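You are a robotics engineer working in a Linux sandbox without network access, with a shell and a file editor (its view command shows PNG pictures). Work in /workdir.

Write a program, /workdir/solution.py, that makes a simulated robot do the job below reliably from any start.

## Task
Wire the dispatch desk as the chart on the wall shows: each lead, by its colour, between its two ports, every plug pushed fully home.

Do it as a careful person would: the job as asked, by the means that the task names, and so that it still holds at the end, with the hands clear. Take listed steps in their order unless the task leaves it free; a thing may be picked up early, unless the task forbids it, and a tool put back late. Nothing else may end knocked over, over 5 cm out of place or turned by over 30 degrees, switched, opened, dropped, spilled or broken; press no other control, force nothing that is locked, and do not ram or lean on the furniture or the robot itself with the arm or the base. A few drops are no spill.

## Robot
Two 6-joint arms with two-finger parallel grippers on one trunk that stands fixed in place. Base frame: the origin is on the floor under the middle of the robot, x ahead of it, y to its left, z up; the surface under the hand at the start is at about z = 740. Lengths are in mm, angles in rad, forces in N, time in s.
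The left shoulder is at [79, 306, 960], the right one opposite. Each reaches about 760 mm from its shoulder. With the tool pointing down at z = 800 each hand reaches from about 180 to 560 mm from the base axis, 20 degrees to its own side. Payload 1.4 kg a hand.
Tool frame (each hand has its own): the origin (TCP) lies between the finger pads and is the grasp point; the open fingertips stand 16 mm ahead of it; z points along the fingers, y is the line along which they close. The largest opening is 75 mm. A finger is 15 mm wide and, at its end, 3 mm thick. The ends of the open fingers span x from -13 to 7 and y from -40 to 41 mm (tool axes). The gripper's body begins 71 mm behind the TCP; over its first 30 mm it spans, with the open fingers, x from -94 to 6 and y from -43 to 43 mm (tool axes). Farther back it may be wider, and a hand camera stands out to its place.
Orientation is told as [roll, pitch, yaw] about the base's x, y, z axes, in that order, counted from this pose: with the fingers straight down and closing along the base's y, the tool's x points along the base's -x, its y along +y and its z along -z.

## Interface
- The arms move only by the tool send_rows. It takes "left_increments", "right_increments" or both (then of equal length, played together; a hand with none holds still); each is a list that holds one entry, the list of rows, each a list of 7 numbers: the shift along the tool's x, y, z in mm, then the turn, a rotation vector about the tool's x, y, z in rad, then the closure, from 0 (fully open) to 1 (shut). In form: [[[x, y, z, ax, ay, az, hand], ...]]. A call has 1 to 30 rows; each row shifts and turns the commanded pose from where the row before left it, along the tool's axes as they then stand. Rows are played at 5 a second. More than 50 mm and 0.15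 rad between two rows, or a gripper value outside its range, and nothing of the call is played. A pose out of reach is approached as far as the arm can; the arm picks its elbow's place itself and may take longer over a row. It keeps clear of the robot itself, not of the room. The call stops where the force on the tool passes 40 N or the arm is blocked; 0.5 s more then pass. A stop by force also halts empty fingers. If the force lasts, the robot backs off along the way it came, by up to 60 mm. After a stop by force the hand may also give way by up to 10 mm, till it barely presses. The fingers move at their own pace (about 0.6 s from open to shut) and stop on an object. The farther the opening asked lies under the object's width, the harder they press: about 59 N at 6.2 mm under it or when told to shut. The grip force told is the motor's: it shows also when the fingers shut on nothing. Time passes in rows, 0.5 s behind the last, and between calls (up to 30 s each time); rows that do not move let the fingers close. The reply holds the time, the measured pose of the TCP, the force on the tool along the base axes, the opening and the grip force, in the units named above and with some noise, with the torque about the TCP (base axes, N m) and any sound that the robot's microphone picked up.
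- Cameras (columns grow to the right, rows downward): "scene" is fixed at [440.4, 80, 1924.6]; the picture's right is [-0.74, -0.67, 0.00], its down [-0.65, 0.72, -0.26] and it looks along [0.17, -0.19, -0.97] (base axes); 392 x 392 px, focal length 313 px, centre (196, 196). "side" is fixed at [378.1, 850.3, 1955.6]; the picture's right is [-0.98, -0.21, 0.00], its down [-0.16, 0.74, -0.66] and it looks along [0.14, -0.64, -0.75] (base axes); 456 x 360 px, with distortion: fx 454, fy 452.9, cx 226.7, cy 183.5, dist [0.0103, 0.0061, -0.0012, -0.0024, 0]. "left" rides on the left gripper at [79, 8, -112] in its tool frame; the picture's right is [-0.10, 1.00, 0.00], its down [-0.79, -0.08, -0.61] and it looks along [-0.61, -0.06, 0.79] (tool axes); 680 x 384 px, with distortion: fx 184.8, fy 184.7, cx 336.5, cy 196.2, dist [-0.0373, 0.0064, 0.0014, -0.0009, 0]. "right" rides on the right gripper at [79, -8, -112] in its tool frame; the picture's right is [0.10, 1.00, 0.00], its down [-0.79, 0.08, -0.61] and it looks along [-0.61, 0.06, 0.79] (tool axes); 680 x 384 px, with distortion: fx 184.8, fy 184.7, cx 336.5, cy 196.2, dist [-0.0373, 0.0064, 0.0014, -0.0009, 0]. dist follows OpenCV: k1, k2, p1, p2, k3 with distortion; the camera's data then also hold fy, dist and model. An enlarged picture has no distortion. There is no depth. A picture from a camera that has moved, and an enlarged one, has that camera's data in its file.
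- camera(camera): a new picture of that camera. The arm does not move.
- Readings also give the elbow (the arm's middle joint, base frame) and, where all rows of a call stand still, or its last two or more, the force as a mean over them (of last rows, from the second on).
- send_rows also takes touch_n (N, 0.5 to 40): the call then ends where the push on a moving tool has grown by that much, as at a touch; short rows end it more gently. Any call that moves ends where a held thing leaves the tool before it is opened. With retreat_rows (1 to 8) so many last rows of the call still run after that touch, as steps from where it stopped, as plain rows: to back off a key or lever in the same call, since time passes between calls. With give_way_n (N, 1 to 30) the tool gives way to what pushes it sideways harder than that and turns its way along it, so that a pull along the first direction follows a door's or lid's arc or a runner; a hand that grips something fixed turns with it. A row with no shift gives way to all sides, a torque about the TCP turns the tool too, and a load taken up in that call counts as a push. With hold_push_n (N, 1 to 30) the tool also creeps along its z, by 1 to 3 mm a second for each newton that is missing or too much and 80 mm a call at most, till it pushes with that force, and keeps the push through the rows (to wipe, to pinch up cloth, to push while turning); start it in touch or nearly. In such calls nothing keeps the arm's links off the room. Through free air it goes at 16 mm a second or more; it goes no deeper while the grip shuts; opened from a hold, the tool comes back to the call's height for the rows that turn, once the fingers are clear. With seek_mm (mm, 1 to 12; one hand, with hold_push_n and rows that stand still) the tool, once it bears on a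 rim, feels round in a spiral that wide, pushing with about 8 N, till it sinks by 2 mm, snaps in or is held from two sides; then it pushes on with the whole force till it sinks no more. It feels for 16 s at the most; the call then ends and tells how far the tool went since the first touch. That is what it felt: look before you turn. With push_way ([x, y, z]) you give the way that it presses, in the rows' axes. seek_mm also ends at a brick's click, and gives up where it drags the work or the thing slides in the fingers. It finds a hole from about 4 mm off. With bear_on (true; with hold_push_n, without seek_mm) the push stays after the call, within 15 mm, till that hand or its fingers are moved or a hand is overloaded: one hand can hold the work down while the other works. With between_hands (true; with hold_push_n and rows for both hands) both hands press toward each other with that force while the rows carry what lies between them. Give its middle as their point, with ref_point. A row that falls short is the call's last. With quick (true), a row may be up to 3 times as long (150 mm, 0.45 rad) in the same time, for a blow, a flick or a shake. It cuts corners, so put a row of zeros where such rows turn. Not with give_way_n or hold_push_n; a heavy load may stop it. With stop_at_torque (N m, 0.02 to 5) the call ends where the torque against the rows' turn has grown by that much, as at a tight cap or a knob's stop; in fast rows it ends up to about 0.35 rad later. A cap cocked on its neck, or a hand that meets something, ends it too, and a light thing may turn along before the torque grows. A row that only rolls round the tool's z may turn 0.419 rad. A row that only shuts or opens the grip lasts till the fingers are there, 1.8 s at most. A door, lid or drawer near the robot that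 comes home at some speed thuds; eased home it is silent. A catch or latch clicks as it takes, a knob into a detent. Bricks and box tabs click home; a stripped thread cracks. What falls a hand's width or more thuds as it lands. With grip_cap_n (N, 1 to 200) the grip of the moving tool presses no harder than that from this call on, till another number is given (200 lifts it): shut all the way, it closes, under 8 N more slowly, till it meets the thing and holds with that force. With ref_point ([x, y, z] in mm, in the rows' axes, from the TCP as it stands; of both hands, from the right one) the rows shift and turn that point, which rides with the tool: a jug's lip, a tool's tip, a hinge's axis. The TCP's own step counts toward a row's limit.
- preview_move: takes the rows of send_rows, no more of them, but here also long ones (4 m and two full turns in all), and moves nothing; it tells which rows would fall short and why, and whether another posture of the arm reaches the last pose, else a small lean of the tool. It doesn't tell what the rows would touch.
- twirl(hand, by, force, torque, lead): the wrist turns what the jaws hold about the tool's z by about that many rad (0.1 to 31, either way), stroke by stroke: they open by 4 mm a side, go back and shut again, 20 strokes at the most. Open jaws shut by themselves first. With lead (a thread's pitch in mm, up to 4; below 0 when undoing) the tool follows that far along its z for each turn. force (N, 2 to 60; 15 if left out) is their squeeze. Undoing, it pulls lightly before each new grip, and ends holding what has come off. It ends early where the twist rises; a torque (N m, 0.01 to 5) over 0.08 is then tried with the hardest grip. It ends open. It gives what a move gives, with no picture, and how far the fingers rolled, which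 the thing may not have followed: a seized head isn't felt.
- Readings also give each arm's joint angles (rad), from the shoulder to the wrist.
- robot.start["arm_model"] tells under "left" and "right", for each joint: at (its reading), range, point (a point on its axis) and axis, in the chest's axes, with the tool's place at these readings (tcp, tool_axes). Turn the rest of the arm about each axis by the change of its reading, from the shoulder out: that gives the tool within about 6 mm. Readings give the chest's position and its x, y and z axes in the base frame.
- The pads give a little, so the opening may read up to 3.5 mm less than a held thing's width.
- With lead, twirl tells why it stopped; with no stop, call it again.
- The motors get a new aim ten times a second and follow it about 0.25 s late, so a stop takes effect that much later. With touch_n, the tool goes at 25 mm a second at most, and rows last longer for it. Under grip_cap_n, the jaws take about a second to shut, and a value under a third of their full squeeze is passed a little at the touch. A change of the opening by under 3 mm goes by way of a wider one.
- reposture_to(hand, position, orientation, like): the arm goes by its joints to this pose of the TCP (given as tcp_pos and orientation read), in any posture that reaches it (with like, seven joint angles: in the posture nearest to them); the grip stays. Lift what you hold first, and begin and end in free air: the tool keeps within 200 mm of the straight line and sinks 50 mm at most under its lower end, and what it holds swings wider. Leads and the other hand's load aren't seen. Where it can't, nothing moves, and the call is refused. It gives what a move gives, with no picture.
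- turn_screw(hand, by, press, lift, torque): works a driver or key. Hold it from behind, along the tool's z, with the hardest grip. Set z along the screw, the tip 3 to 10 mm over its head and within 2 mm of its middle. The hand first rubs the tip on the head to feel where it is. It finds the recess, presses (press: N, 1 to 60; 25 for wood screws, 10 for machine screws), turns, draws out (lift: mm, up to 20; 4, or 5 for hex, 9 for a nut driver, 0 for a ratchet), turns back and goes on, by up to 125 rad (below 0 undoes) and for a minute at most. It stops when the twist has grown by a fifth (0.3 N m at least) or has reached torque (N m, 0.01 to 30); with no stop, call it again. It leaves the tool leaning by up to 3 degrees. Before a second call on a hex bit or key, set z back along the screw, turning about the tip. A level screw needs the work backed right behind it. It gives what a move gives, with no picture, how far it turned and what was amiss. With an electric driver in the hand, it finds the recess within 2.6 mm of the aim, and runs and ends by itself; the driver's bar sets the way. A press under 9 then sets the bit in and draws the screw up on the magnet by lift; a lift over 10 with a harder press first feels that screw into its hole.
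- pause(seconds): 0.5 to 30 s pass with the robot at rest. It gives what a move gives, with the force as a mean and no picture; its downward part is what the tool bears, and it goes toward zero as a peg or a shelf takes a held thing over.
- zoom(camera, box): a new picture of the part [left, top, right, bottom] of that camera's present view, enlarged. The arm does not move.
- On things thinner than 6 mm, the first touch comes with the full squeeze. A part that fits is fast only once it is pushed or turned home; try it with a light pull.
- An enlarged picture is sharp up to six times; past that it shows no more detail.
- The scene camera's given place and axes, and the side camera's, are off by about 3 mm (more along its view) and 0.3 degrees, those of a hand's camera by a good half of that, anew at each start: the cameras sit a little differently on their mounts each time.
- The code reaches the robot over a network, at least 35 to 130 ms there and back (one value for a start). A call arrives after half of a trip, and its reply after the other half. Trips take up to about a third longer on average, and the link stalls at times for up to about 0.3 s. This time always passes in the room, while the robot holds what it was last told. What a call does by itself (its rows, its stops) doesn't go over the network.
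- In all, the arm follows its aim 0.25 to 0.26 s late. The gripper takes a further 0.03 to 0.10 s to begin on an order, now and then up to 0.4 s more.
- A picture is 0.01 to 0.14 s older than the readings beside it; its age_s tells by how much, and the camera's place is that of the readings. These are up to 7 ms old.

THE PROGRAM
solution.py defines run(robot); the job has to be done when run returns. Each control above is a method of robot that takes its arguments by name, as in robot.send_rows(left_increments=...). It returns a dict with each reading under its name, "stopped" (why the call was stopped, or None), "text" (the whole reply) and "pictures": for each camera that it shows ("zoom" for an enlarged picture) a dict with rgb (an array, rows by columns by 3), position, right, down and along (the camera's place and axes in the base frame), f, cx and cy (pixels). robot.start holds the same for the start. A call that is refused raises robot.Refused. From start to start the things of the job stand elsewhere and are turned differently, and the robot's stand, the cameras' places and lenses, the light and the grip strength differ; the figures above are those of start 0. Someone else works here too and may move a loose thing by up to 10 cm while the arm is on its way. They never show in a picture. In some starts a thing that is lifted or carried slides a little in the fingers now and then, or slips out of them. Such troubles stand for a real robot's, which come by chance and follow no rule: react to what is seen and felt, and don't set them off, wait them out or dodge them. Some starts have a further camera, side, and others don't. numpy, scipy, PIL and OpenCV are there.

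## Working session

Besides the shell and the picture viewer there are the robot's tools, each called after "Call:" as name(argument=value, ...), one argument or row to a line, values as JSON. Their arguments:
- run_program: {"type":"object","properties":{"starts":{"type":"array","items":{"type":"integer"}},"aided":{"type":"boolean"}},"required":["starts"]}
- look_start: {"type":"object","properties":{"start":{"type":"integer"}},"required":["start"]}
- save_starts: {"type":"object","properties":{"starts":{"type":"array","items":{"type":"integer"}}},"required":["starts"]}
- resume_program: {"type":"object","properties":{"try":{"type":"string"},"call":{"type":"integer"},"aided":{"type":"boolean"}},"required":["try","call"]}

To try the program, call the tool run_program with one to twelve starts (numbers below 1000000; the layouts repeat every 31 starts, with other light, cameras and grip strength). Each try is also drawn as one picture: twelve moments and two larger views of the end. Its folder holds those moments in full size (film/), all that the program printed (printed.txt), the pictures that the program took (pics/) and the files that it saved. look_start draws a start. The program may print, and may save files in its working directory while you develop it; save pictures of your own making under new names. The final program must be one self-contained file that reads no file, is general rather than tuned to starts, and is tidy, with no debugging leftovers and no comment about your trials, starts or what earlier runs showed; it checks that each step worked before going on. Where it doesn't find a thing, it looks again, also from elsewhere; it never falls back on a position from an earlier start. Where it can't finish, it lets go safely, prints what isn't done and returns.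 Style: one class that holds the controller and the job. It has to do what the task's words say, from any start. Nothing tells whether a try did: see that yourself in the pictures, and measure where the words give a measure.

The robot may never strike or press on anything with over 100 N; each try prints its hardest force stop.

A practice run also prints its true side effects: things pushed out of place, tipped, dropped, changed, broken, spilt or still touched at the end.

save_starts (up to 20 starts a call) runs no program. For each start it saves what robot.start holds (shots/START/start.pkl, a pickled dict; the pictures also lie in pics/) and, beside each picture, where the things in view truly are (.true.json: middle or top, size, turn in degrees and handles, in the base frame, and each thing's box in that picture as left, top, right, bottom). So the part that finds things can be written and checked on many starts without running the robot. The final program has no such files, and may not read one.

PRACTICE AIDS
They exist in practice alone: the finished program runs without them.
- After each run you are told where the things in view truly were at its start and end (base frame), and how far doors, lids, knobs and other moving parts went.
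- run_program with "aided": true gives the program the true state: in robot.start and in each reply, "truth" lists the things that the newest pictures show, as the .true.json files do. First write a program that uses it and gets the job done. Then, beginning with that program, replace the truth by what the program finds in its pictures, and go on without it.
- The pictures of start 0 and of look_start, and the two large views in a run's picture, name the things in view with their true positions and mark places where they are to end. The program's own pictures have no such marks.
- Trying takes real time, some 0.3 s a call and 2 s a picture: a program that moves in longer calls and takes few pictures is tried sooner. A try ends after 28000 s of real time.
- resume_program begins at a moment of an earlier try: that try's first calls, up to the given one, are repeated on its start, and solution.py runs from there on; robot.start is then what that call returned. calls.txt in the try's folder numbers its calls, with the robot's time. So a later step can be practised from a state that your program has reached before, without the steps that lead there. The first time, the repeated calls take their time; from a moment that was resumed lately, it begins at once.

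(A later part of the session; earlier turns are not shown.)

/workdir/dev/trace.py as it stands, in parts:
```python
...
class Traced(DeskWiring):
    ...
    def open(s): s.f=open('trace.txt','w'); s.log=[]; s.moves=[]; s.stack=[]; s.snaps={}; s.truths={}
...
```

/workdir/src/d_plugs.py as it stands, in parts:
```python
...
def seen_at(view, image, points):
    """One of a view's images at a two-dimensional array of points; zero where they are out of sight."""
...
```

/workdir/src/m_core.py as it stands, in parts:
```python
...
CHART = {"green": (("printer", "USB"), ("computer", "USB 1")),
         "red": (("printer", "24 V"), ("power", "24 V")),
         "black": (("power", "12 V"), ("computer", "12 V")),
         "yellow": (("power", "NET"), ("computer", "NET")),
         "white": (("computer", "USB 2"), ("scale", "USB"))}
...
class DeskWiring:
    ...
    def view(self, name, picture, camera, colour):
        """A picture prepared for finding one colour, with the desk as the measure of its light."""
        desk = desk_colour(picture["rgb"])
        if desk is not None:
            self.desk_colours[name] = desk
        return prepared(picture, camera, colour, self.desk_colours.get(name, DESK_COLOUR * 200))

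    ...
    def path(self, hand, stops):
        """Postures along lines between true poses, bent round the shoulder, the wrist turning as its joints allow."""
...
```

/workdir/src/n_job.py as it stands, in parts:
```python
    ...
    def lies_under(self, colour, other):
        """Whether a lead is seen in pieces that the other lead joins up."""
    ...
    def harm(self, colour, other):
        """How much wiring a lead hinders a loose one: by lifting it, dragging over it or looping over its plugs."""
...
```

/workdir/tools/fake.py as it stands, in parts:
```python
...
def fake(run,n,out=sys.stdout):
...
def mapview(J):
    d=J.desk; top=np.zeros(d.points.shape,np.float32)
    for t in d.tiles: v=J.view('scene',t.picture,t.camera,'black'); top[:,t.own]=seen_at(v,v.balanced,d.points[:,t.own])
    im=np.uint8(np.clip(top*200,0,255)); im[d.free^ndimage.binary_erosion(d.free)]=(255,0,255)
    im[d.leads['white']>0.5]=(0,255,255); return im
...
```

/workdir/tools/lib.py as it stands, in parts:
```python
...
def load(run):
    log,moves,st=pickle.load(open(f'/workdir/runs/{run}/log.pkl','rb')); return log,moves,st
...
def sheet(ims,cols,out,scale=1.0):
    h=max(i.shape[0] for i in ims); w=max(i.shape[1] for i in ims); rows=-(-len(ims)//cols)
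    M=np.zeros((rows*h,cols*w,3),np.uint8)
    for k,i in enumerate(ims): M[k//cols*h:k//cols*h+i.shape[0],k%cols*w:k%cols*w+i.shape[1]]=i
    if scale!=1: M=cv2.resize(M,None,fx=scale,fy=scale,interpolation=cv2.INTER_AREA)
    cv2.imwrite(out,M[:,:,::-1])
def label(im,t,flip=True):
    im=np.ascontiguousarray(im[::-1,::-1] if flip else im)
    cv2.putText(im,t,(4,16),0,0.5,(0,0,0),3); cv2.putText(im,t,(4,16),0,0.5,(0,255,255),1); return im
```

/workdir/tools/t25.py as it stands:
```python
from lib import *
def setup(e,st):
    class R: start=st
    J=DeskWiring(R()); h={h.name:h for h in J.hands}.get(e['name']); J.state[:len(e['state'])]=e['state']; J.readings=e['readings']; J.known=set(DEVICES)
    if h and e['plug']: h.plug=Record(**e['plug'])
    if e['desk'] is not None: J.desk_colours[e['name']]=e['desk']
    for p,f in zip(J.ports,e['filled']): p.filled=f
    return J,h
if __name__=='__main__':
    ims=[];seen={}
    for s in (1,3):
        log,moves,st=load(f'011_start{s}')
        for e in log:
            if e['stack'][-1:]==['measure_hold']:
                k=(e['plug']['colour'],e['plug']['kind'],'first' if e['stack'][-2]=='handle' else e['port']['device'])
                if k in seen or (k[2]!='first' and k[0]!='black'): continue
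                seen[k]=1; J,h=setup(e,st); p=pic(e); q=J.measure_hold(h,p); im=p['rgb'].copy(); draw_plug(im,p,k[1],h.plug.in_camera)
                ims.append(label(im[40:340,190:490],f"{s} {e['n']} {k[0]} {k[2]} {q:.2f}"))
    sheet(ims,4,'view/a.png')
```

View /workdir/view/a.png

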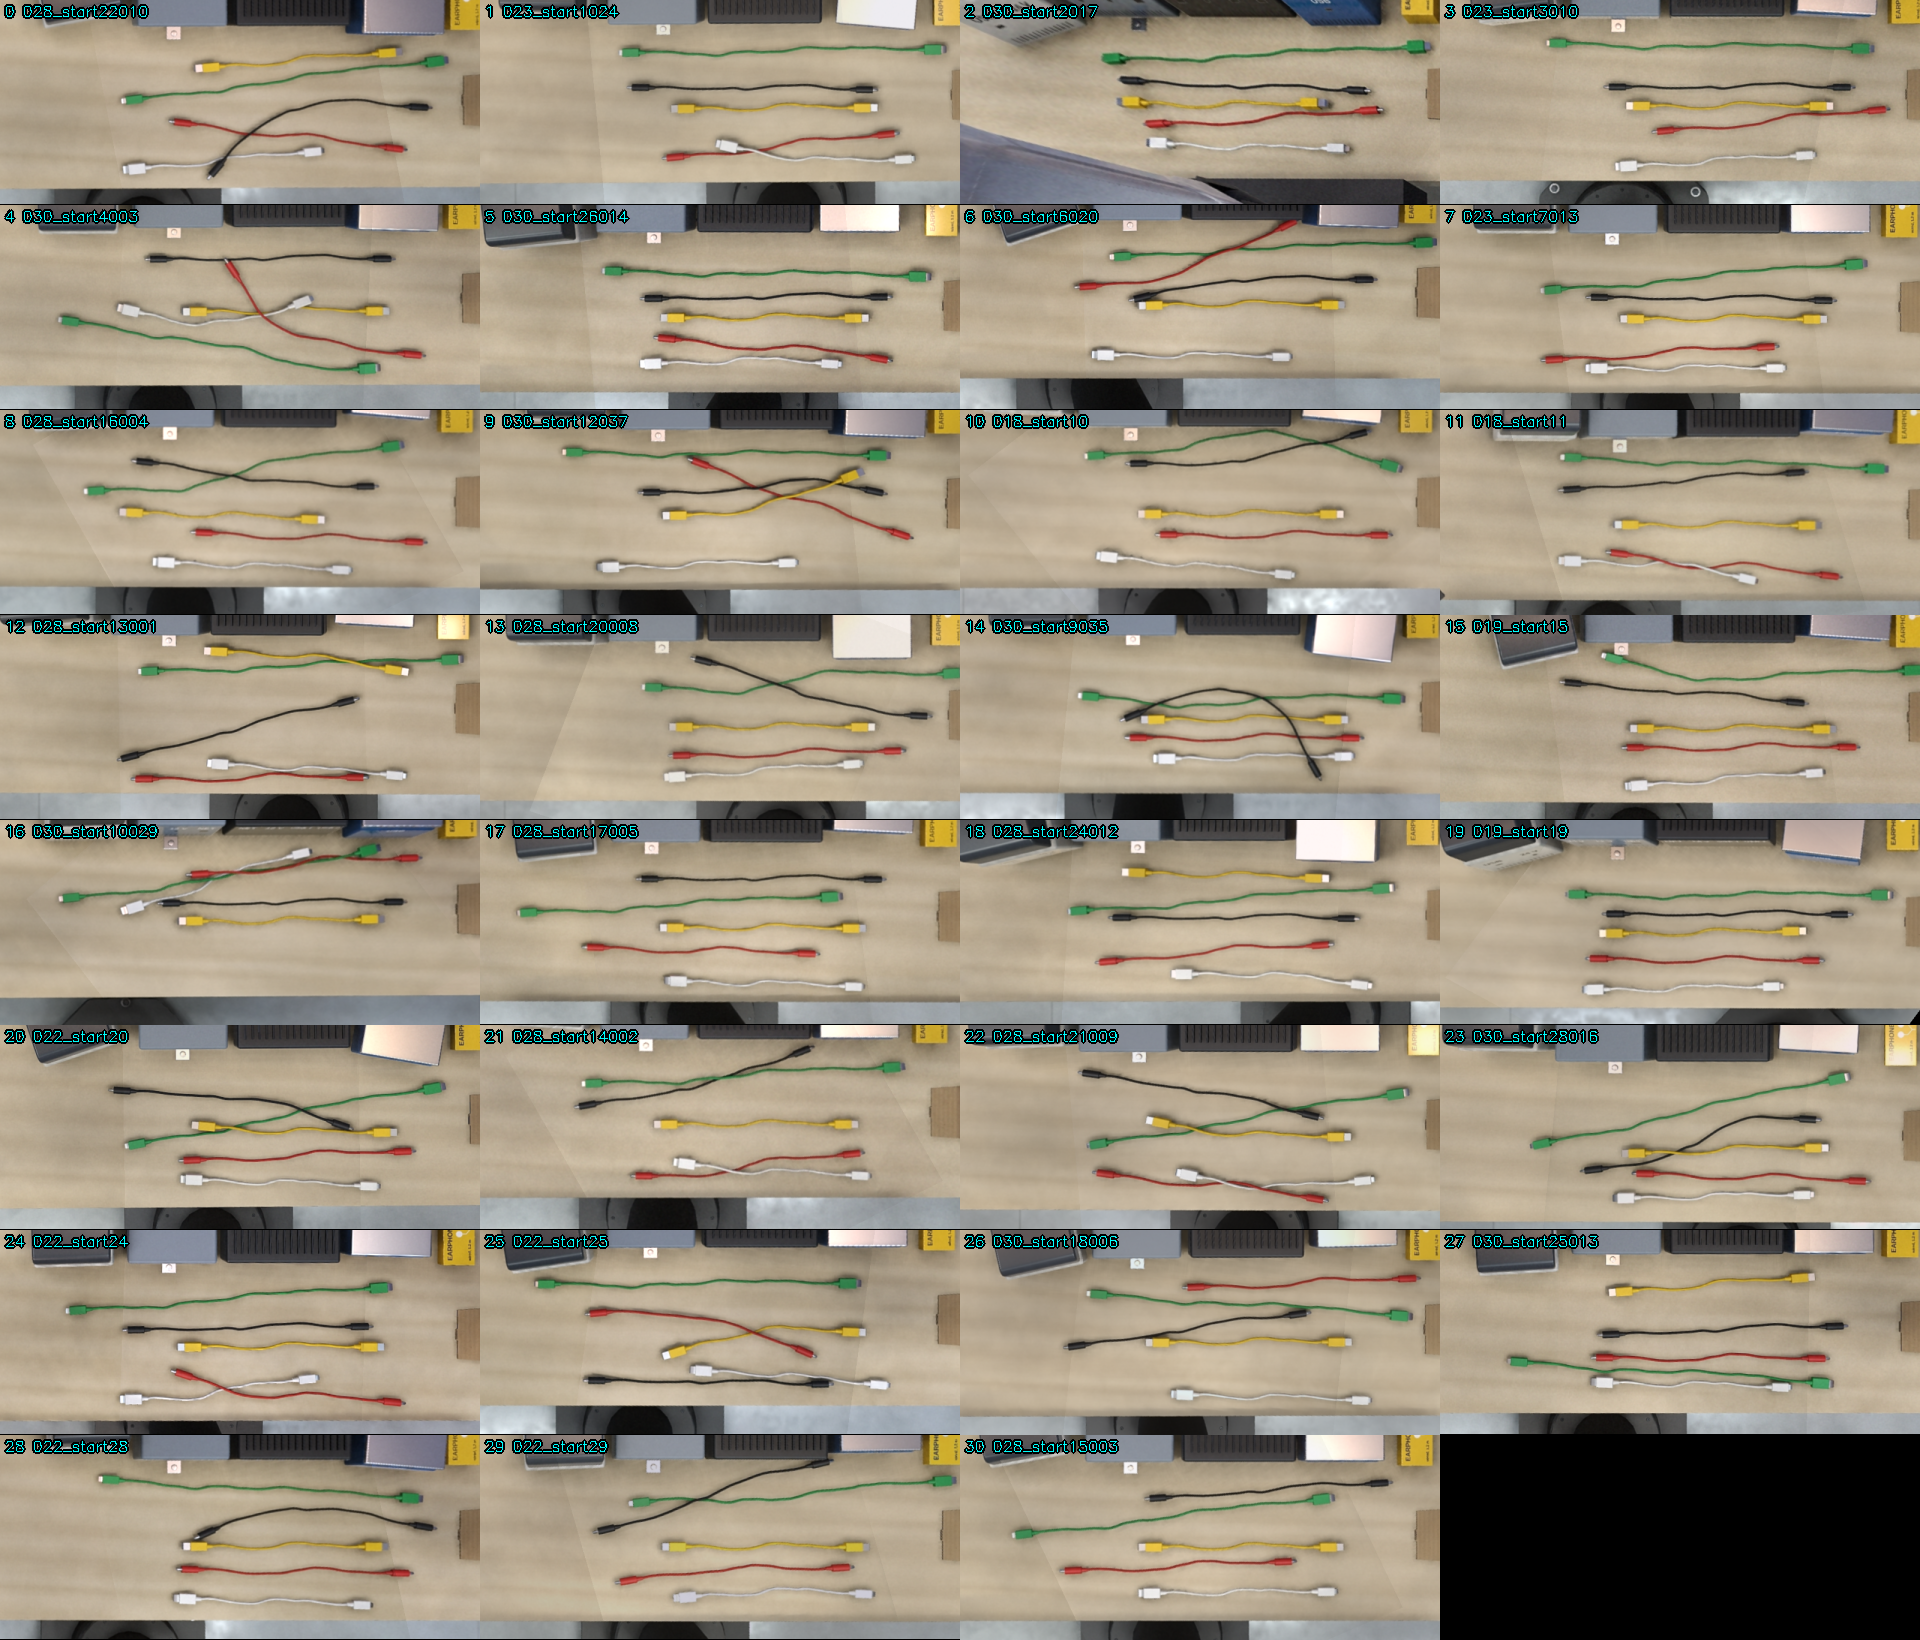

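```bash
cd /workdir && cat src/d_plugs.py
```

```text
# -------------------------------------------------------------------------------------- the plugs
# A plug's frame lies in the middle of its shoulder, with x pointing out through its metal tip.

PLUGS = {"usb_a": Record(width=17.0, height=10.0, tip=(9.0, 12.0, 4.5)),
         "usb_c": Record(width=14.0, height=10.0, tip=(6.5, 8.3, 2.6)),
         "net": Record(width=14.0, height=12.0, tip=(13.0, 11.7, 8.0)),
         "barrel": Record(width=12.0, height=12.0, tip=(9.5, 5.5, 5.5))}
BODY, TAIL = 28.0, 38.0  # from the shoulder to the end of the body, and to the start of the cable
MAP_LEVEL = DESK + 5.5
DESK_COLOUR = np.array([0.93, 0.855, 0.735], np.float32)  # with a white plug as 1


def ramp(values, zero, one):
    return np.clip((values - zero) / (one - zero), 0, 1)


def desk_colour(rgb):
    """The colour of the bare desk in a picture that shows much of it."""
    pixels = rgb[::3, ::3].reshape(-1, 3).astype(np.float32) + 1
    tints = np.log(pixels[:, ::2] / pixels[:, 1:2])
    likely = pixels[:, 1] > 0.6 * np.percentile(pixels[:, 1], 85)
    middle = np.log(DESK_COLOUR[::2] / DESK_COLOUR[1]) - (0.0, 0.05)
    for radius in (0.25, 0.12, 0.08, 0.06):
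        near = likely & (np.linalg.norm(tints - middle, axis=1) < radius)
        if near.sum() < 50:
            return None
        middle = np.median(tints[near], axis=0)
    return np.median(pixels[near], axis=0)


def likeness(balanced, colour):
    """How much each pixel looks like a lead of this colour, from 0 to 1."""
    red, green, blue = np.moveaxis(balanced, -1, 0)
    if colour == "red":
        return ramp((red - np.maximum(green, blue)) / (red + 0.08), 0.3, 0.5)
    if colour == "green":
        return ramp((green - np.maximum(red, blue)) / (green + 0.08), 0.08, 0.28)
    if colour == "yellow":
        return (ramp((green - blue) / (green + 0.08), 0.33, 0.53)
                * ramp(red / (green + 0.01), 0.8, 1.0) * ramp(green / (red + 0.01), 0.5, 0.65))
    if colour == "white":
        return (ramp(np.abs(red - blue + 0.01) / (red + 0.05), 0.16, 0.08) * ramp(green, 0.35, 0.55)
                * ramp(np.abs(2 * green - red - blue) / (green + 0.05), 0.3, 0.2))
    return ramp(balanced.max(-1), 0.5, 0.26)


@lru_cache(maxsize=None)
def plug_parts(kind):
    """Points whose convex hulls are a plug's body, its strain relief, its tip and its cable's start."""
    def section(x, width, height, round_):
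        angles = np.linspace(0, 2 * np.pi, 40, endpoint=False)
        outline = (np.column_stack([np.cos(angles), np.sin(angles)]) * (width / 2, height / 2)
                   if round_ else box_outline(0, 0, width, height))
        return np.column_stack([np.full(len(outline), x), outline])

    plug, round_, edge = PLUGS[kind], kind == "barrel", 1.2
    body = []
    for angle in np.radians([0, 30, 60, 90]):
        along, inset = edge * (1 - np.cos(angle)), 2 * edge * (1 - np.sin(angle))
        body += [section(x, plug.width - inset, plug.height - inset, round_)
                 for x in (-along, along - BODY)]
    if not round_:
        ball = np.array([turn(UP * yaw) @ (np.cos(pitch), 0, np.sin(pitch))
                         for yaw in np.radians(range(0, 360, 30))
                         for pitch in np.radians(range(-90, 91, 30))])
        corners = np.vstack([section(x, plug.width - 2 * edge, plug.height - 2 * edge, False)
                             for x in (-edge, edge - BODY)])
        body = [corner + edge * ball for corner in corners]
    return (np.vstack(body),
            np.vstack([section(-BODY, 7.6, 7.6, True), section(-TAIL, 5.6, 5.6, True)]),
            np.vstack([section(x, *plug.tip[1:], round_) for x in (0, plug.tip[0] - 1)]),
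            np.vstack([section(-TAIL, 4.5, 4.5, True), section(-TAIL - 14, 8, 8, True)]))


def plug_outline(picture, kind, plug_in_camera, spacing=1.0):
    """Points of a plug on its outline as seen, with their outward normals in the picture."""
    parts = plug_parts(kind)
    flats = [project(picture, apply(plug_in_camera, part)).astype(np.float32) for part in parts]
    hulls = [cv2.convexHull(pixels, returnPoints=False)[:, 0] for pixels in flats]
    scale = picture["f"] / max(plug_in_camera[2, 3], 30.0)
    hiding = (0, 1, 3) if inverse(plug_in_camera)[0, 3] < 0 else (0, 1, 2, 3)
    places, normals = [], []
    for index in (0, 1):
        ring = np.r_[hulls[index], hulls[index][0]]
        sides = np.diff(flats[index][ring], axis=0)
        lengths = np.linalg.norm(sides, axis=1) + 1e-6
        run = np.r_[0, np.cumsum(lengths)]
        at = np.arange(0, run[-1], max(spacing * scale, run[-1] / 200))
        side = np.searchsorted(run, at, "right") - 1
        points = np.column_stack([np.interp(at, run, values) for values in parts[index][ring].T])
        free = [all(cv2.pointPolygonTest(flats[other][hulls[other]], tuple(pixel), True) < -0.2 * scale
                    for other in hiding if other != index)
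                for pixel in project(picture, apply(plug_in_camera, points))]
        places.append(points[free])
        normals.append((sides[side, ::-1] * (1, -1) / lengths[side, None])[free])
    return np.vstack(places), np.vstack(normals), scale


def prepared(picture, camera, colour, desk):
    """What the plug finders need of a picture, for one colour."""
    balanced = blur(picture["rgb"].astype(np.float32), 0.6) * (DESK_COLOUR / desk)
    return Record(picture=picture, camera=camera, balanced=balanced, like=likeness(balanced, colour))


def seen_at(view, image, points):
    """One of a view's images at a two-dimensional array of points; zero where they are out of sight."""
    local = apply(inverse(view.camera), points)
    pixels = project(view.picture, local)
    values = sample(image, pixels)
    values[~in_picture(view.picture, pixels) | (local[..., 2] < 40)] = 0
    return values


def grid(*ranges):
    """All shifts within (reach, step) along x, y and z."""
    return corners(*[np.arange(-int(reach / step), int(reach / step) + 1) * step for reach, step in ranges])


def outline_scores(view, kind, plug, shifts):
    """For each shift of a plug, how much more its colour shows within its outline than around it."""
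    local = inverse(view.camera) @ plug
    places, normals, scale = plug_outline(view.picture, kind, local, 2.0)
    pixels = project(view.picture, apply(local, places) + (shifts @ view.camera[:3, :3])[:, None])
    return np.mean([sample(view.like, pixels - step * normals) - sample(view.like, pixels + step * normals)
                    for step in (max(0.7 * scale, 1.2), max(1.8 * scale, 2.0))], axis=(0, 2))


def search_plug(view, kind, guesses, shifts, count=1):
    """Tries each guess of a plug's pose with all shifts; returns the best as (score, pose)."""
    results = []
    for guess in guesses:
        scores = outline_scores(view, kind, guess, shifts)
        results.append((scores.max(), shifted(guess, shifts[scores.argmax()])))
    return sorted(results, key=lambda result: -result[0])[:count]


def outline_edges(view, kind, plug, reach):
    """Finds the edges within `reach` mm of a plug's outline."""
    local = inverse(view.camera) @ plug
    places, normals, scale = plug_outline(view.picture, kind, local)
    pixels = project(view.picture, apply(local, places))
    step = max(0.5, 0.08 * scale)
    gap, span = int(round(max(1.5, 0.45 * scale) / step)), int(max(2.0, reach * scale) / step)
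    across = np.arange(-span - gap, span + gap + 1) * step
    lines = [pixels[:, None] + across[:, None] * normals[:, None]
             + part * scale * (normals[:, ::-1] * (1, -1))[:, None] for part in (-0.3, 0, 0.3)]
    shades = np.mean([sample(view.balanced, line) for line in lines], axis=0)
    likes = np.mean([sample(view.like, line) for line in lines], axis=0)
    dim, light = np.sqrt(shades + 0.02) * 1.5, shades ** 2
    strength, slope = (np.linalg.norm(ndimage.gaussian_filter1d(values, 1.3, axis=1, order=1), axis=2)[:, gap:-gap]
                       for values in (dim, light))
    border = likes[:, :-2 * gap] * (1.25 - likes[:, 2 * gap:])
    rows, best = np.arange(len(places)), (strength * border)[:, 1:-1].argmax(1) + 1
    for _ in range(3):
        best = np.clip(best + np.argmax([slope[rows, best + k] for k in (-1, 0, 1)], axis=0) - 1,
                       1, 2 * span - 1)
    offset = best - span + np.clip(peak_offset(*[slope[rows, best + k] for k in (-1, 0, 1)]), -1, 1)
    contrast = np.linalg.norm(dim[rows, best] - dim[rows, best + 2 * gap], axis=1) + 1e-6
    doubt = np.hypot(0.3, 0.08 * scale) * (1 + 0.05 / contrast) / np.sqrt(border[rows, best] + 1e-3)
    wanted = in_picture(view.picture, pixels, 3)
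    good = wanted & (border[rows, best] > 0.14) & (contrast > 0.05)
    return Record(places=places[good], normals=normals[good], doubt=doubt[good], wanted=places[wanted],
                  pixels=(pixels + normals * (offset * step)[:, None])[good])


def fit_plug(view, kind, prior, deviations):
    """Fits a plug's pose to its edges; `deviations` bound it around `prior`, in the plug's axes.

    A colour may seem to swell or shrink the plug a little. The fit's quality is the share of
    the outline that lies on edges, the front end counting more.
    """
    def placed(x):
        return prior @ middle @ pose(turn(x[3:6]), x[:3]) @ inverse(middle)

    def misfit(x):
        seen = project(view.picture, apply(inverse(view.camera) @ placed(x), edges.places))
        return (((seen - edges.pixels) * edges.normals).sum(1) + x[6]) / edges.doubt

    middle, twist, deviations = pose(None, (-BODY / 2, 0, 0)), np.zeros(7), np.r_[deviations, 0.6]
    for reach in (2.0, 1.2, 0.7):
        edges = outline_edges(view, kind, placed(twist), reach)
        if len(edges.places) < 12:
            return Record(kind=kind, pose=prior, quality=0.0)
        twist = solve(lambda x: np.r_[misfit(x), x / deviations], twist, deviations / 500, 5, len(edges.places))[0]
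    agreed = edges.places[np.abs(misfit(twist)) < 2.5]
    front = (agreed[:, 0] > -2).sum() / max((edges.wanted[:, 0] > -2).sum(), 3)
    return Record(kind=kind, pose=placed(twist),
                  quality=0.75 * len(agreed) / len(edges.wanted) + 0.25 * front
                  - 0.004 * np.sum((twist / deviations) ** 2))


def turned(middle, yaw, pitch=0.0, roll=0.0):
    """The pose of a plug by the middle of its body; a pitch above zero dips the tip."""
    return pose(about("z", yaw) @ about("y", pitch) @ about("x", roll), middle) @ pose(None, (BODY / 2, 0, 0))


def lying(kind, place, yaw, pitch=0.0, roll=0.0):
    """The pose of a plug that rests on the desk with the middle of its body over a place."""
    plug = turned((*place[:2], DESK), yaw, pitch, roll)
    return shifted(plug, UP * (DESK - apply(plug, np.vstack(plug_parts(kind)[:3]))[:, 2].min()))


def middle_of(plug):
    return apply(plug, (-BODY / 2, 0, 0))


def attitude(plug):
    """A plug's yaw, pitch and roll in degrees; both ways up count as the same."""
    yaw, pitch, roll = Rotation.from_matrix(plug[:3, :3]).as_euler("ZYX", degrees=True)
    return yaw, pitch, wrap(2 * roll) / 2


def desk_points(low, high):
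    """A millimetre grid at the height of a lying plug's middle, indexed by x and y."""
    x, y = np.meshgrid(np.arange(low[0], high[0]), np.arange(low[1], high[1]), indexing="ij")
    return np.stack([x, y, np.full(x.shape, MAP_LEVEL)], -1)


def cast(camera, points):
    """The desk points that lie behind these points, as a camera sees them."""
    rays = points - camera[:3, 3]
    return camera[:3, 3] + rays * (MAP_LEVEL - camera[2, 3]) / rays[:, 2:]


def fit_lying(view, kind, guesses, shifts, count=3):
    """The best fit of a lying plug near some guesses; its merit is 1 where all of it shows."""
    rays = np.array([[(-TAIL - run * np.cos(bend), run * np.sin(bend), -1) for run in (3, 7, 11, 15)]
                     for bend in np.linspace(-0.5, 0.5, 9)])
    best = Record(kind=kind, pose=guesses[0], merit=0.0)
    for score, guess in search_plug(view, kind, guesses, shifts, count):
        if score > 0.25:
            fit = fit_plug(view, kind, guess, spread([6, 6, 2], [6, 3, 10]))
            level = turned(middle_of(fit.pose), *attitude(fit.pose)[:2])
            fit.merit = (0.45 * outline_scores(view, kind, fit.pose, np.zeros((1, 3)))[0] + 0.35 * fit.quality
                         + 0.2 * seen_at(view, view.like, apply(level, rays)).mean(1).max())
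            best = max(best, fit, key=lambda each: each.merit)
    return best


def fit_tilted(view, level_fit):
    """The better of a level fit and the best fit of that plug tipped or rolled."""
    if not 0 < level_fit.merit < 0.96:
        return level_fit
    kind, middle = level_fit.kind, middle_of(level_fit.pose)
    rolls = (0,) if kind == "barrel" else (0, 22, -22, 45, -45, 68, -68, 90)
    guesses = [lying(kind, middle, heading(level_fit.pose) + yaw, pitch, roll)
               for yaw, pitch, roll in product((-6, 0, 6), (-8, 0, 9, 18), rolls)]
    fit = fit_lying(view, kind, guesses, grid((14, 1.0), (14, 1.0), (0, 1)), 6)
    return fit if fit.merit > level_fit.merit + 0.04 + 0.005 * abs(attitude(fit.pose)[1]) else level_fit


def find_lying(view, kind, points, allowed):
    """The plugs of a view's colour that lie on the allowed part of a grid of desk points."""
    thick = blur(seen_at(view, view.like, points) * allowed, 3.5)
    blobs = blur(thick, 2) - blur(thick, 12)
    peaks = np.argwhere((blobs == ndimage.maximum_filter(blobs, 17)) & (blobs > 0.2) & (thick > 0.52))
    fits = [fit_lying(view, kind, [lying(kind, points[tuple(peak)], yaw) for yaw in range(0, 360, 12)],
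                      grid((10, 1.25), (10, 1.25), (0, 1)))
            for peak in sorted(peaks, key=lambda at: -blobs[tuple(at)])[:6]]
    return [fit for fit in fits if fit.merit > 0.58]


@lru_cache(maxsize=None)
def body_rim(kind):
    """Points round the section of a plug's body, with their outward normals."""
    plug = PLUGS[kind]
    radius = plug.width / 2 if kind == "barrel" else 1.2
    angles = np.linspace(0, 2 * np.pi, 64, endpoint=False)
    ways = np.column_stack([0 * angles, np.cos(angles) * plug.width, np.sin(angles) * plug.height]) / 2
    ways /= np.maximum(np.abs(np.cos(angles)), np.abs(np.sin(angles)))[:, None]
    reach = np.array([0, plug.width / 2 - radius, plug.height / 2 - radius])
    core = np.clip(ways, -reach, reach)
    normals = (ways - core) / np.linalg.norm(ways - core, axis=1, keepdims=True)
    return core + radius * normals, normals


def rim_scores(view, plug, places, normals, shifts):
    """For each shift of a plug, in its own axes, how well these rim points lie on edges of its colour."""
    def beside(image, way):
        return [seen_at(view, image, apply(plug, places + side * way + shifts[:, None])) for side in (-1, 1)]

    across, along = (np.linalg.norm(np.subtract(*beside(view.shades, 0.3 * way)), axis=2)
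                     for way in (normals, np.cross(normals, (1, 0, 0))))
    inside, outside = beside(view.like, 0.7 * normals)
    return np.mean((across - along) / (across + along + 0.15) * (0.6 + 0.4 * inside) + 0.4 * (inside - outside), 1)


def rear_scores(view, kind, face, shifts):
    places, normals = body_rim(kind)
    beside_cable = np.abs(places[:, 1]) > 3
    return rim_scores(view, face, places[beside_cable], normals[beside_cable], shifts)


def rear_faces(view, kind, prior):
    """The likeliest poses of a held plug's rear face, at different heights, each with its score."""
    shifts, rolls = grid((6, 3), (1.5, 0.3), (9, 0.3)), np.array([0] if kind == "barrel" else [0, 6, -6, 12, -12])
    faces = [prior @ pose(about("x", roll), (0.8 - BODY, 0, 0)) for roll in rolls]
    scores = (np.array([rear_scores(view, kind, face, shifts) for face in faces])
              - np.linalg.norm(shifts[:, :2] / (50, 20), axis=1) - np.abs(rolls[:, None]) / 150)
    found = []
    for _ in range(4):
        face, shift = np.unravel_index(scores.argmax(), scores.shape)
        found.append((scores.max(), faces[face] @ pose(None, shifts[shift])))
        scores[:, np.abs(shifts[:, 2] - shifts[shift, 2]) < 1.7] = -1
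    return found


def fit_held(view, earlier, kind, prior):
    """Finds a plug between the fingers: its place by its rear face, its pitch by its front edge.

    The top mirrors what lies ahead, so its edge is also sought in earlier views of the same hold.
    """
    def front_scores(each):
        return (rim_scores(each, ahead, places[top], normals[top], shifts)
                - 0.3 * seen_at(each, each.like, apply(ahead, beyond)).mean(1))

    (places, normals), size, length = body_rim(kind), PLUGS[kind], BODY - 1.6
    view.shades = np.log(blur(view.balanced, view.picture["f"] / 1000) + 0.05)
    top = (normals[:, 2] > 0.7) & (np.abs(places[:, 1]) < size.width / 2 - 1.8)
    shifts, faces, fits = grid((0, 1), (0.6, 0.3), (13, 0.15)), rear_faces(view, kind, prior), []
    beyond = corners(0, range(-3, 4), np.arange(1, 6) + size.height / 2) + shifts[:, None]
    view.rear_score = faces[0][0]
    for rear, face in faces:
        eye, ahead = apply(inverse(face), view.camera[:3, 3]), face @ pose(None, (length, 0, 0))
        top_shown = shifts[:, 2] - length * (eye[2] - size.height / 2) / eye[0]
        alike = [each for each in earlier
                 if rear_scores(each, kind, face, grid((0, 1), (0.3, 0.3), (0.3, 0.3))).max() > 0.8 * each.rear_score]
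        front = np.mean([front_scores(each) for each in [view] + alike], axis=0)
        front = np.where(top_shown < 2.2, np.minimum(front, 0.3), front) - (top_shown < -1)
        slid = (inverse(prior) @ face)[2, 3] + shifts[:, 2] / 3
        scores = front + rear - np.linalg.norm(shifts / (1, 10, 45), axis=1) - np.abs(slid) / 25
        _, left, up = shifts[scores.argmax()] / length
        fits.append(Record(pose=face @ pose(turn((0, -up, left))) @ pose(None, (BODY - 0.8, 0, 0)), score=scores.max()))
    return max(fits, key=lambda fit: fit.score)


def find_fingertip(view, tip):
    """How well a fingertip stands out, and how far from its place it is seen, in a view in the tool's frame."""
    backs, mirror = np.arange(1.5, 13, 1.5)[:, None], (1, np.sign(tip[1]), 1)
    places = np.vstack([(0, 1.3, 0) + backs * (0, 0.165, -1), (0, -1.5, 0) + backs * (-1, 0, -0.1),
                        corners(0, np.linspace(-0.6, 0.8, 6), 0)])
    normals = np.repeat([(0, 1, 0), (0, -1, 0), (1, 0, 0.3)], (8, 8, 6), axis=0)
    shifts, shade = grid((7, 0.2), (6, 0.2), (0, 1)), np.log(view.balanced.max(-1) + 0.05)
    scores = np.mean([np.tanh(np.subtract(*(seen_at(view, shade, tip + (places + way * normals) * mirror + shifts[:, None])
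                                            for way in (step, -step)))) for step in (0.35, 0.9)], axis=(0, 2))
    return scores.max(), shifts[scores.argmax()]


def find_cable(like, points):
    """Places along the thin lines in a map of one colour, with the lines' directions in degrees."""
    xx, xy, yy = (ndimage.gaussian_filter(like, 2.5, order) for order in ((2, 0), (1, 1), (0, 2)))
    ridge = np.hypot(xx - yy, 2 * xy) - xx - yy
    on = (ridge > 0.08) & (ridge > 0.93 * ndimage.maximum_filter(ridge, 5)) & (blur(like, 4) < 0.57)
    return points[on], np.degrees(np.arctan2(2 * xy, xx - yy)[on] / 2)


def same_plug(one, other):
    along, across = np.abs(about("z", -heading(one)) @ (middle_of(other) - middle_of(one)))[:2]
    return along < 24 and across < 9


def grasp_on(height, yaw, lean, at):
    """The tool's pose on a plug: fingertips level with its underside, `at` mm behind the shoulder."""
    tool = leaning((0, 0, 0), yaw, lean)
    tips = apply(tool, FINGERTIP)
    touch = np.average(tips, axis=0, weights=np.exp(-tips[:, 2] / 5))
    return shifted(tool, (-at - touch[0], 0, -height / 2 - tips[:, 2].min()))
```

```bash
cd /workdir && cat > tools/t80.py <<'E'
# caches the first survey of every run (J objects)
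from fake import *
import glob,pickle
out={}
for d in sorted(glob.glob('runs/0[123]*_start*')):
    if d[5:8] in ('016','018','019','022','023','028','030') and os.path.exists(d+'/log.pkl'):
        run=d[5:]; log,moves,st=load(run); n=[e for e in log if e['name']=='scene'][0]['n']
        J,e=fake(run,n,open('/dev/null','w'))
        im=mapview(J); d=J.desk
        top=np.zeros(d.points.shape,np.float32)
        for t in d.tiles: v=J.view('scene',t.picture,t.camera,'black'); top[:,t.own]=seen_at(v,v.balanced,d.points[:,t.own])
        out[run]=dict(n=n,top=np.float16(top),leads={c:np.float16(l) for c,l in d.leads.items()},origin=d.points[0,0],state=J.state,free=d.free,edge=d.edge,front=d.front)
        under=[a[0]+'<'+b[0] for a,b in permutations(CHART,2) if J.lies_under(a,b)]
        harms={p:J.harm(*p) for p in permutations(CHART,2)}
        o=min(permutations(CHART),key=lambda o:sum(harms[p] for p in combinations(o,2)))
        print(int(run.split('start')[1])%31,run,under,''.join(c[0] for c in o),round(float(sum(harms[p] for p in combinations(o,2))),2),flush=True)
pickle.dump(out,open('view/firsts.pkl','wb'))
E
time python3 tools/t80.py | sort -n
```

```text
0 022_start0 ['r<b', 'w<b'] bywgr 0.9
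0 028_start22010 ['r<b', 'w<b'] ygbwr 0.72
1 023_start1024 ['r<w'] ygbwr 3.7
2 023_start2017 [] ygbrw 3.51
2 030_start2017 [] ygbrw 3.33
3 023_start3010 [] ygbrw 1.74
4 016_start4 ['b<w', 'w<r', 'w<y'] ywbrg 5.39
4 023_start4003 ['b<w', 'w<r', 'w<y'] ywbrg 5.42
4 028_start19007 ['b<w', 'w<r', 'w<y'] rywbg 5.68
4 030_start19007 ['b<w', 'w<r', 'w<y'] ywbrg 5.76
4 030_start4003 ['b<w', 'w<r', 'w<y'] ywbrg 5.41
5 016_start5 [] ywgbr 4.2
5 023_start5027 [] ybgwr 1.9
5 030_start26014 [] ybwgr 2.97
6 016_start6 ['g<r'] rygbw 3.43
6 023_start6020 ['g<r', 'b<r'] rygbw 4.7
6 030_start6020 ['g<r', 'b<r'] rygbw 4.71
7 016_start7 ['w<b'] bywgr 3.06
7 023_start7013 [] ybwgr 3.31
8 018_start8 ['g<b', 'b<g'] bygrw 4.72
8 023_start11013 ['g<b'] bygrw 1.79
8 028_start16004 ['g<b'] bygrw 2.31
9 018_start9 ['r<b', 'r<y', 'b<y'] ygbrw 2.53
9 023_start12037 ['r<b', 'r<y', 'b<g', 'b<r', 'b<y'] ygbrw 5.86
9 028_start23011 ['r<b', 'r<y', 'b<y'] ygbrw 4.35
9 030_start12037 ['r<b', 'r<y', 'b<g', 'b<r', 'b<y'] ygbrw 5.84
10 018_start10 ['g<b'] ybgrw 2.88
11 018_start11 ['r<w', 'w<r'] ywgbr 5.1
12 019_start12 ['g<y'] ygbwr 0.13
12 028_start13001 ['g<y'] ygbwr 0.12
13 019_start13 ['g<b'] bywgr 5.27
13 023_start8011 ['g<b', 'b<g'] bwygr 6.98
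13 028_start20008 ['g<b'] bygwr 4.27
14 019_start14 ['g<b', 'r<b', 'y<b', 'w<b'] bygrw 3.88
14 023_start9035 ['g<b', 'r<b', 'y<b', 'w<b'] bygrw 3.67
14 030_start27015 ['g<b', 'b<g', 'y<b', 'w<b'] bygrw 4.3
14 030_start9035 ['g<b', 'r<b', 'y<b', 'w<b'] bygrw 3.68
15 019_start15 ['w<g', 'w<b'] ygbrw 3.9
16 019_start16 ['g<r', 'r<g', 'r<b', 'b<g', 'b<r'] rygbw 8.64
16 023_start10029 ['g<r', 'r<g', 'r<b'] brywg 7.9
16 030_start10029 ['g<r', 'r<g', 'r<b'] brywg 7.88
17 019_start17 [] ybrgw 3.35
17 028_start17005 [] ybgrw 2.92
18 019_start18 [] ygbrw 2.4
18 028_start24012 [] ygbrw 2.24
19 019_start19 [] ygbrw 1.47
20 022_start20 ['g<b', 'g<y', 'b<y'] ybgwr 1.59
21 022_start21 ['r<w', 'b<g'] ygbwr 2.21
21 028_start14002 ['r<w', 'b<g'] ygbwr 2.5
22 022_start22 ['g<b', 'g<y', 'r<w', 'w<r'] ybwgr 4.91
22 028_start21009 ['g<b', 'g<y', 'r<w', 'w<r'] ybwgr 4.82
23 022_start23 ['b<y'] ygbwr 1.81
23 030_start28016 ['b<y', 'b<w', 'w<b'] bwgyr 6.41
24 022_start24 ['w<r', 'w<b'] ybgrw 4.57
25 022_start25 ['y<r'] grybw 2.07
26 022_start26 ['w<b'] rybgw 3.71
26 028_start18006 [] rybwg 5.0
26 030_start18006 [] rybwg 4.99
27 022_start27 [] ybrgw 0.17
27 030_start25013 ['b<g', 'w<g'] yrgbw 1.9
28 022_start28 ['w<y'] bygrw 4.19
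29 022_start29 ['g<b'] ybwgr 3.83
30 022_start30 [] bygwr 2.57
30 028_start15003 [] bygwr 3.0
real	1m4.381s
user	1m1.632s
sys	0m2.774s
```

```bash
cd /workdir && cat > tools/t81.py <<'E'
from fake import *
import pickle
D=pickle.load(open('view/firsts.pkl','rb'))
COL=dict(green=(0,200,0),red=(255,0,0),black=(60,60,255),yellow=(255,220,0),white=(255,255,255))
ims=[]
for run,(x,y) in (('030_start4003',(385,-130)),('030_start19007',(385,-130)),('030_start10029',(450,-90)),('030_start12037',(365,-130)),('030_start28016',(360,60)),('030_start9035',(330,-150))):
    d=D[run]; i,j=int(x-d['origin'][0]),int(y-d['origin'][1]); sl=np.s_[i-60:i+60,j-130:j+130]
    a=np.uint8(np.clip(d['top'][sl]*200,0,255)); b=np.uint8(np.clip(sum(np.float32(d['leads'][c][sl])[...,None]*COL[c] for c in COL),0,255))
    for im in (a,b): ims.append(label(cv2.resize(im,None,fx=3,fy=3,interpolation=cv2.INTER_NEAREST),run))
sheet(ims,2,'view/a.png')
E
python3 tools/t81.py
```

```text
(no output)
```

View /workdir/view/a.png

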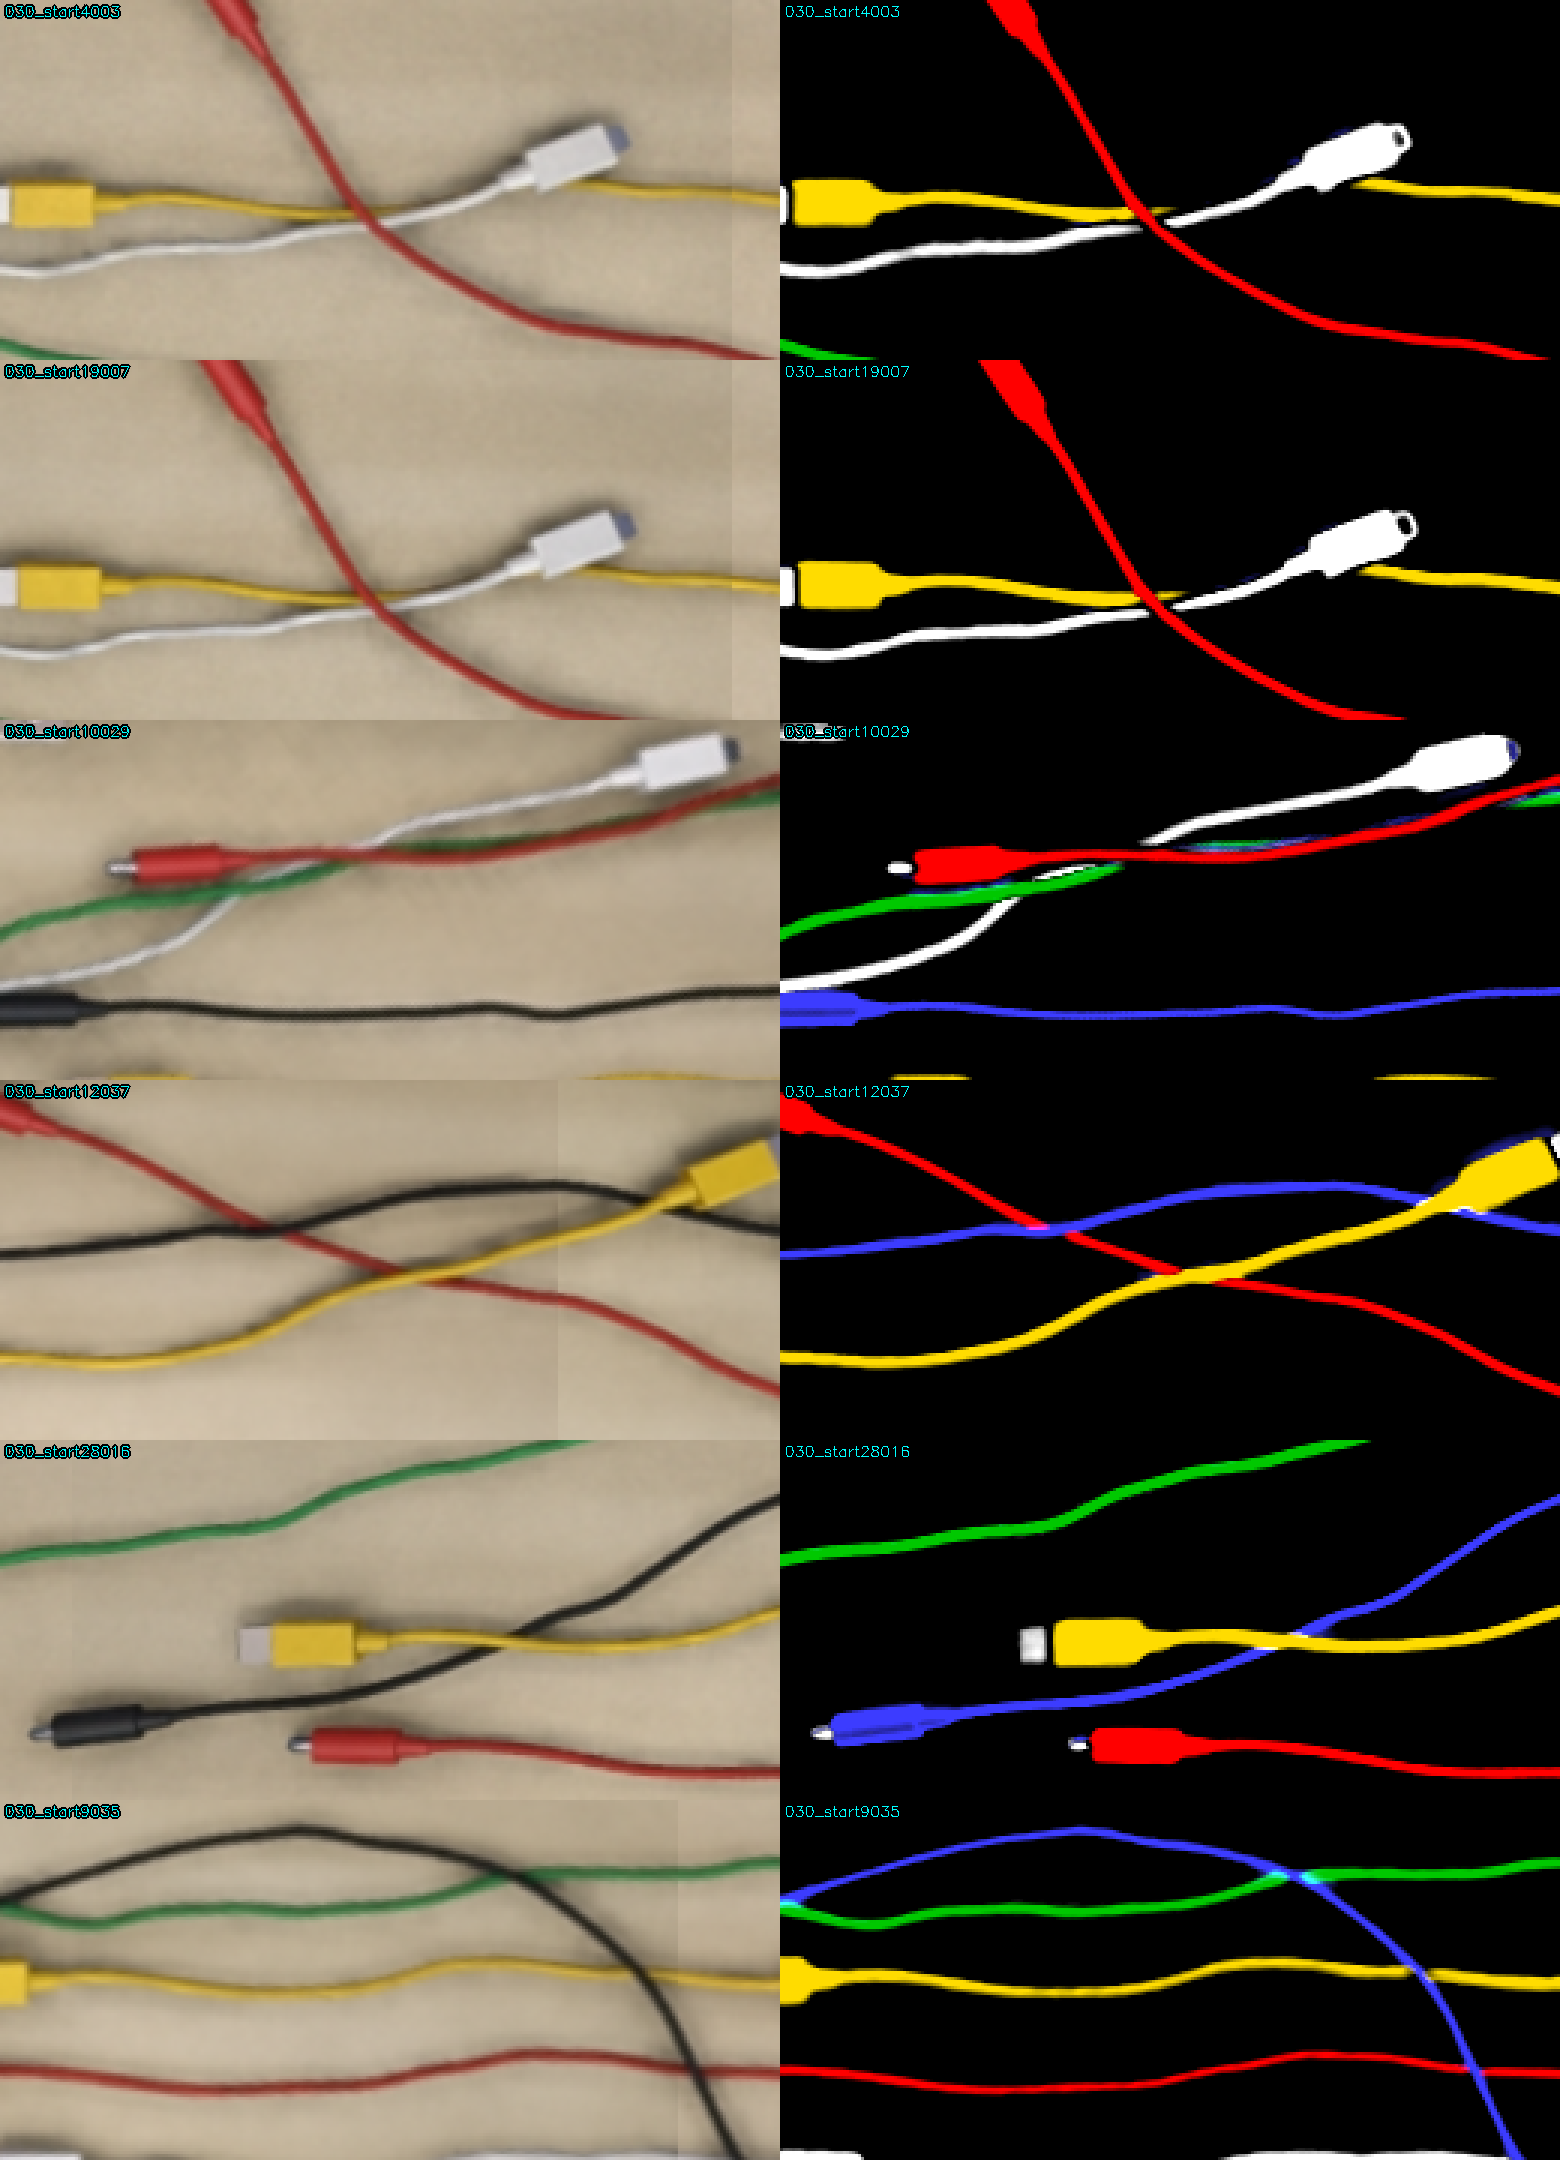

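```bash
cd /workdir && cat tools/snags.py; python3 tools/snags.py 'held the' 030_start10029 030_start6020 030_start27015 023 022 028; python3 -c "
from PIL import Image
print(Image.open('view/a.png').size)"
```

```text
# snags.py REGEX PREFIX...: survey maps before and after the steps whose story line matches
from fake import *
import subprocess,re
ims=[]
for r in sorted(sum((glob.glob(f'runs/{p}*') for p in sys.argv[2:]),[])):
    run=r[5:]; L=subprocess.run(['python','tools/story.py',run],capture_output=True,text=True).stdout.split('\n')[1:]
    L=[l for l in L if re.search(sys.argv[1],l)][:int(os.environ.get('K',2))]
    if not L: continue
    log,moves,st=load(run); sc=[e for e in log if e['name']=='scene']
    for l in L:
        print(run[9:],l[:170]); n=int(l.split('/')[0]); k0=max(k for k in range(0,len(sc),3) if sc[k]['n']<=n)
        for k in (k0,k0+3):
            if k+2>=len(sc): k=k0
            e=sc[k]; J,_=setup(e,st); c=J.device('computer')[:2,3]; pts=desk_points(c-(300,330),c+(40,470)); top=np.zeros(pts.shape,np.float32)
            for j in (0,2,1):
                p=pic(sc[k+j]); v=J.view('scene',p,camera_pose(p),'black'); t=seen_at(v,v.balanced,pts); top[t.any(2)]=t[t.any(2)]
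            ims.append(label(cv2.resize(np.uint8(np.clip(top*200,0,255)),None,fx=.5,fy=.5,interpolation=cv2.INTER_AREA),f"{run[9:]} {e['n']+2}"))
sheet(ims,4,'view/a.png')
21 478/650 red printer R 46 0 23 0 10 45 230 21 91: ! ["right hand out of reach, approached as far as the arm ca !!something held the right arm back
21 486/661 red printer R 46 0 23 0 10 105 230 21 91: ! ["right hand out of reach, approached as far as the arm ca !!something held the right arm back
26 700/968 white computer R 40 0 19 0 10 10 239 -4 89: ! ["right hand out of reach, approached as far as the arm ca !!something held the right arm back
26 708/982 white computer R 46 0 19 0 10 65 239 -4 89: ! ["right hand out of reach, approached as far as the arm ca !!something held the right arm back
10029 495/641 red power R 20 0 7 0 6 133 414 -108 -55: h.83 d-1.2 w10.5 LAY 334 -50 746 -60 0 0 r 173  !!something held the right arm back d2.1
10029 529/689 red power R 20 0 14 0 6 CR 149 361 -55 -60: h.94 d-0.8 d-0.2 w10.5 LAY 344 18 746 -60 0 0 r 125  !!something held the right arm back d-0.3
12037 539/700 tug red 345.2 -50.7 746.: d-1.6 w2.4 !!something held the left arm back
2017 427/724 tug green 382.8 187.9 74: d3.8 w2.6 !!something held the left arm back
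4003 338/486 white scale R 40 0 23 0 6 CR 65 427 -214 -72: h.86(p-1 r-17) d-1.5 d-0.2 w15.2 w12.9 m1.4. m1.7 !!something held the right arm back LAY 416 -285 745 -60 0 0 r 62 
4003 569/777 red printer L 40 0 19 0 10 0 409 103 56: h.99 d-0.9 w10.6 m1.9. m1.8 !!something held the left arm back LAY 427 190 746 40 0 0 l 69  d0.8
6020 547/703 yellow power R 20 0 7 0 6 CR 149 311 -16 87: h.66 d-0.8 d0.5 w13.3 LAY 283 -51 746 80 0 0 r 111  !!something held the right arm back d1
9035 1211/1554 yellow power R 46 0 19 0 10 150 306 41 90: h.93(p-1 r75) d1.6 w11.3 LAY 298 20 749 120 0 38 r 102  d9.2 !!something held the right arm back ! ['right hand out o
18006 236/361 tug black 321.5 165.6 74: d-1.2 w1.9 !!something held the left arm back
19007 470/689 white computer R 40 0 19 0 10 0 372 128 90: h.83(p24 r0) h.92 d-0.8 w15.8 m1.6 !!something held the right arm back LAY 370 37 745 80 0 0 r 179  d1.2
19007 619/884 white computer R 40 0 19 0 6 CR 65 387 -78 116: h.91(p19 r0) h.93(p19 r1) d-0.8 d-1.9 w15.8 m1.4 !!something held the right arm back LAY 359 -116 745 80 0 0 r 94 
10029 541/742 tug red 386 41 745.5: d-1 w2.7 !!something held the left arm back
10029 778/1022 white computer R 40 0 19 0 6 24 387 89 107: h.76 d0.4 w15.7 m1.0 !!something held the right arm back LAY 335 50 745 100 0 0 r 146  !!something held the right arm
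27015 281/417 tug yellow 301.7 19.8 74: d1.6 w3 !!something held the left arm back BYHAND
6020 712/934 green computer R 40 0 19 0 10 28 349 -267 -83: h.78 d-0.6 w15.6 m2.1 !!something held the right arm back LAY 294 -222 745 60 0 0 r 179  !!something held the right
6020 762/992 green computer R 40 0 19 0 10 0 356 -242 -37: h.81 d-0 w16 m0.6 !!something held the right arm back LAY 316 -171 745 100 0 0 r 151  d-1
(1600, 1700)
```

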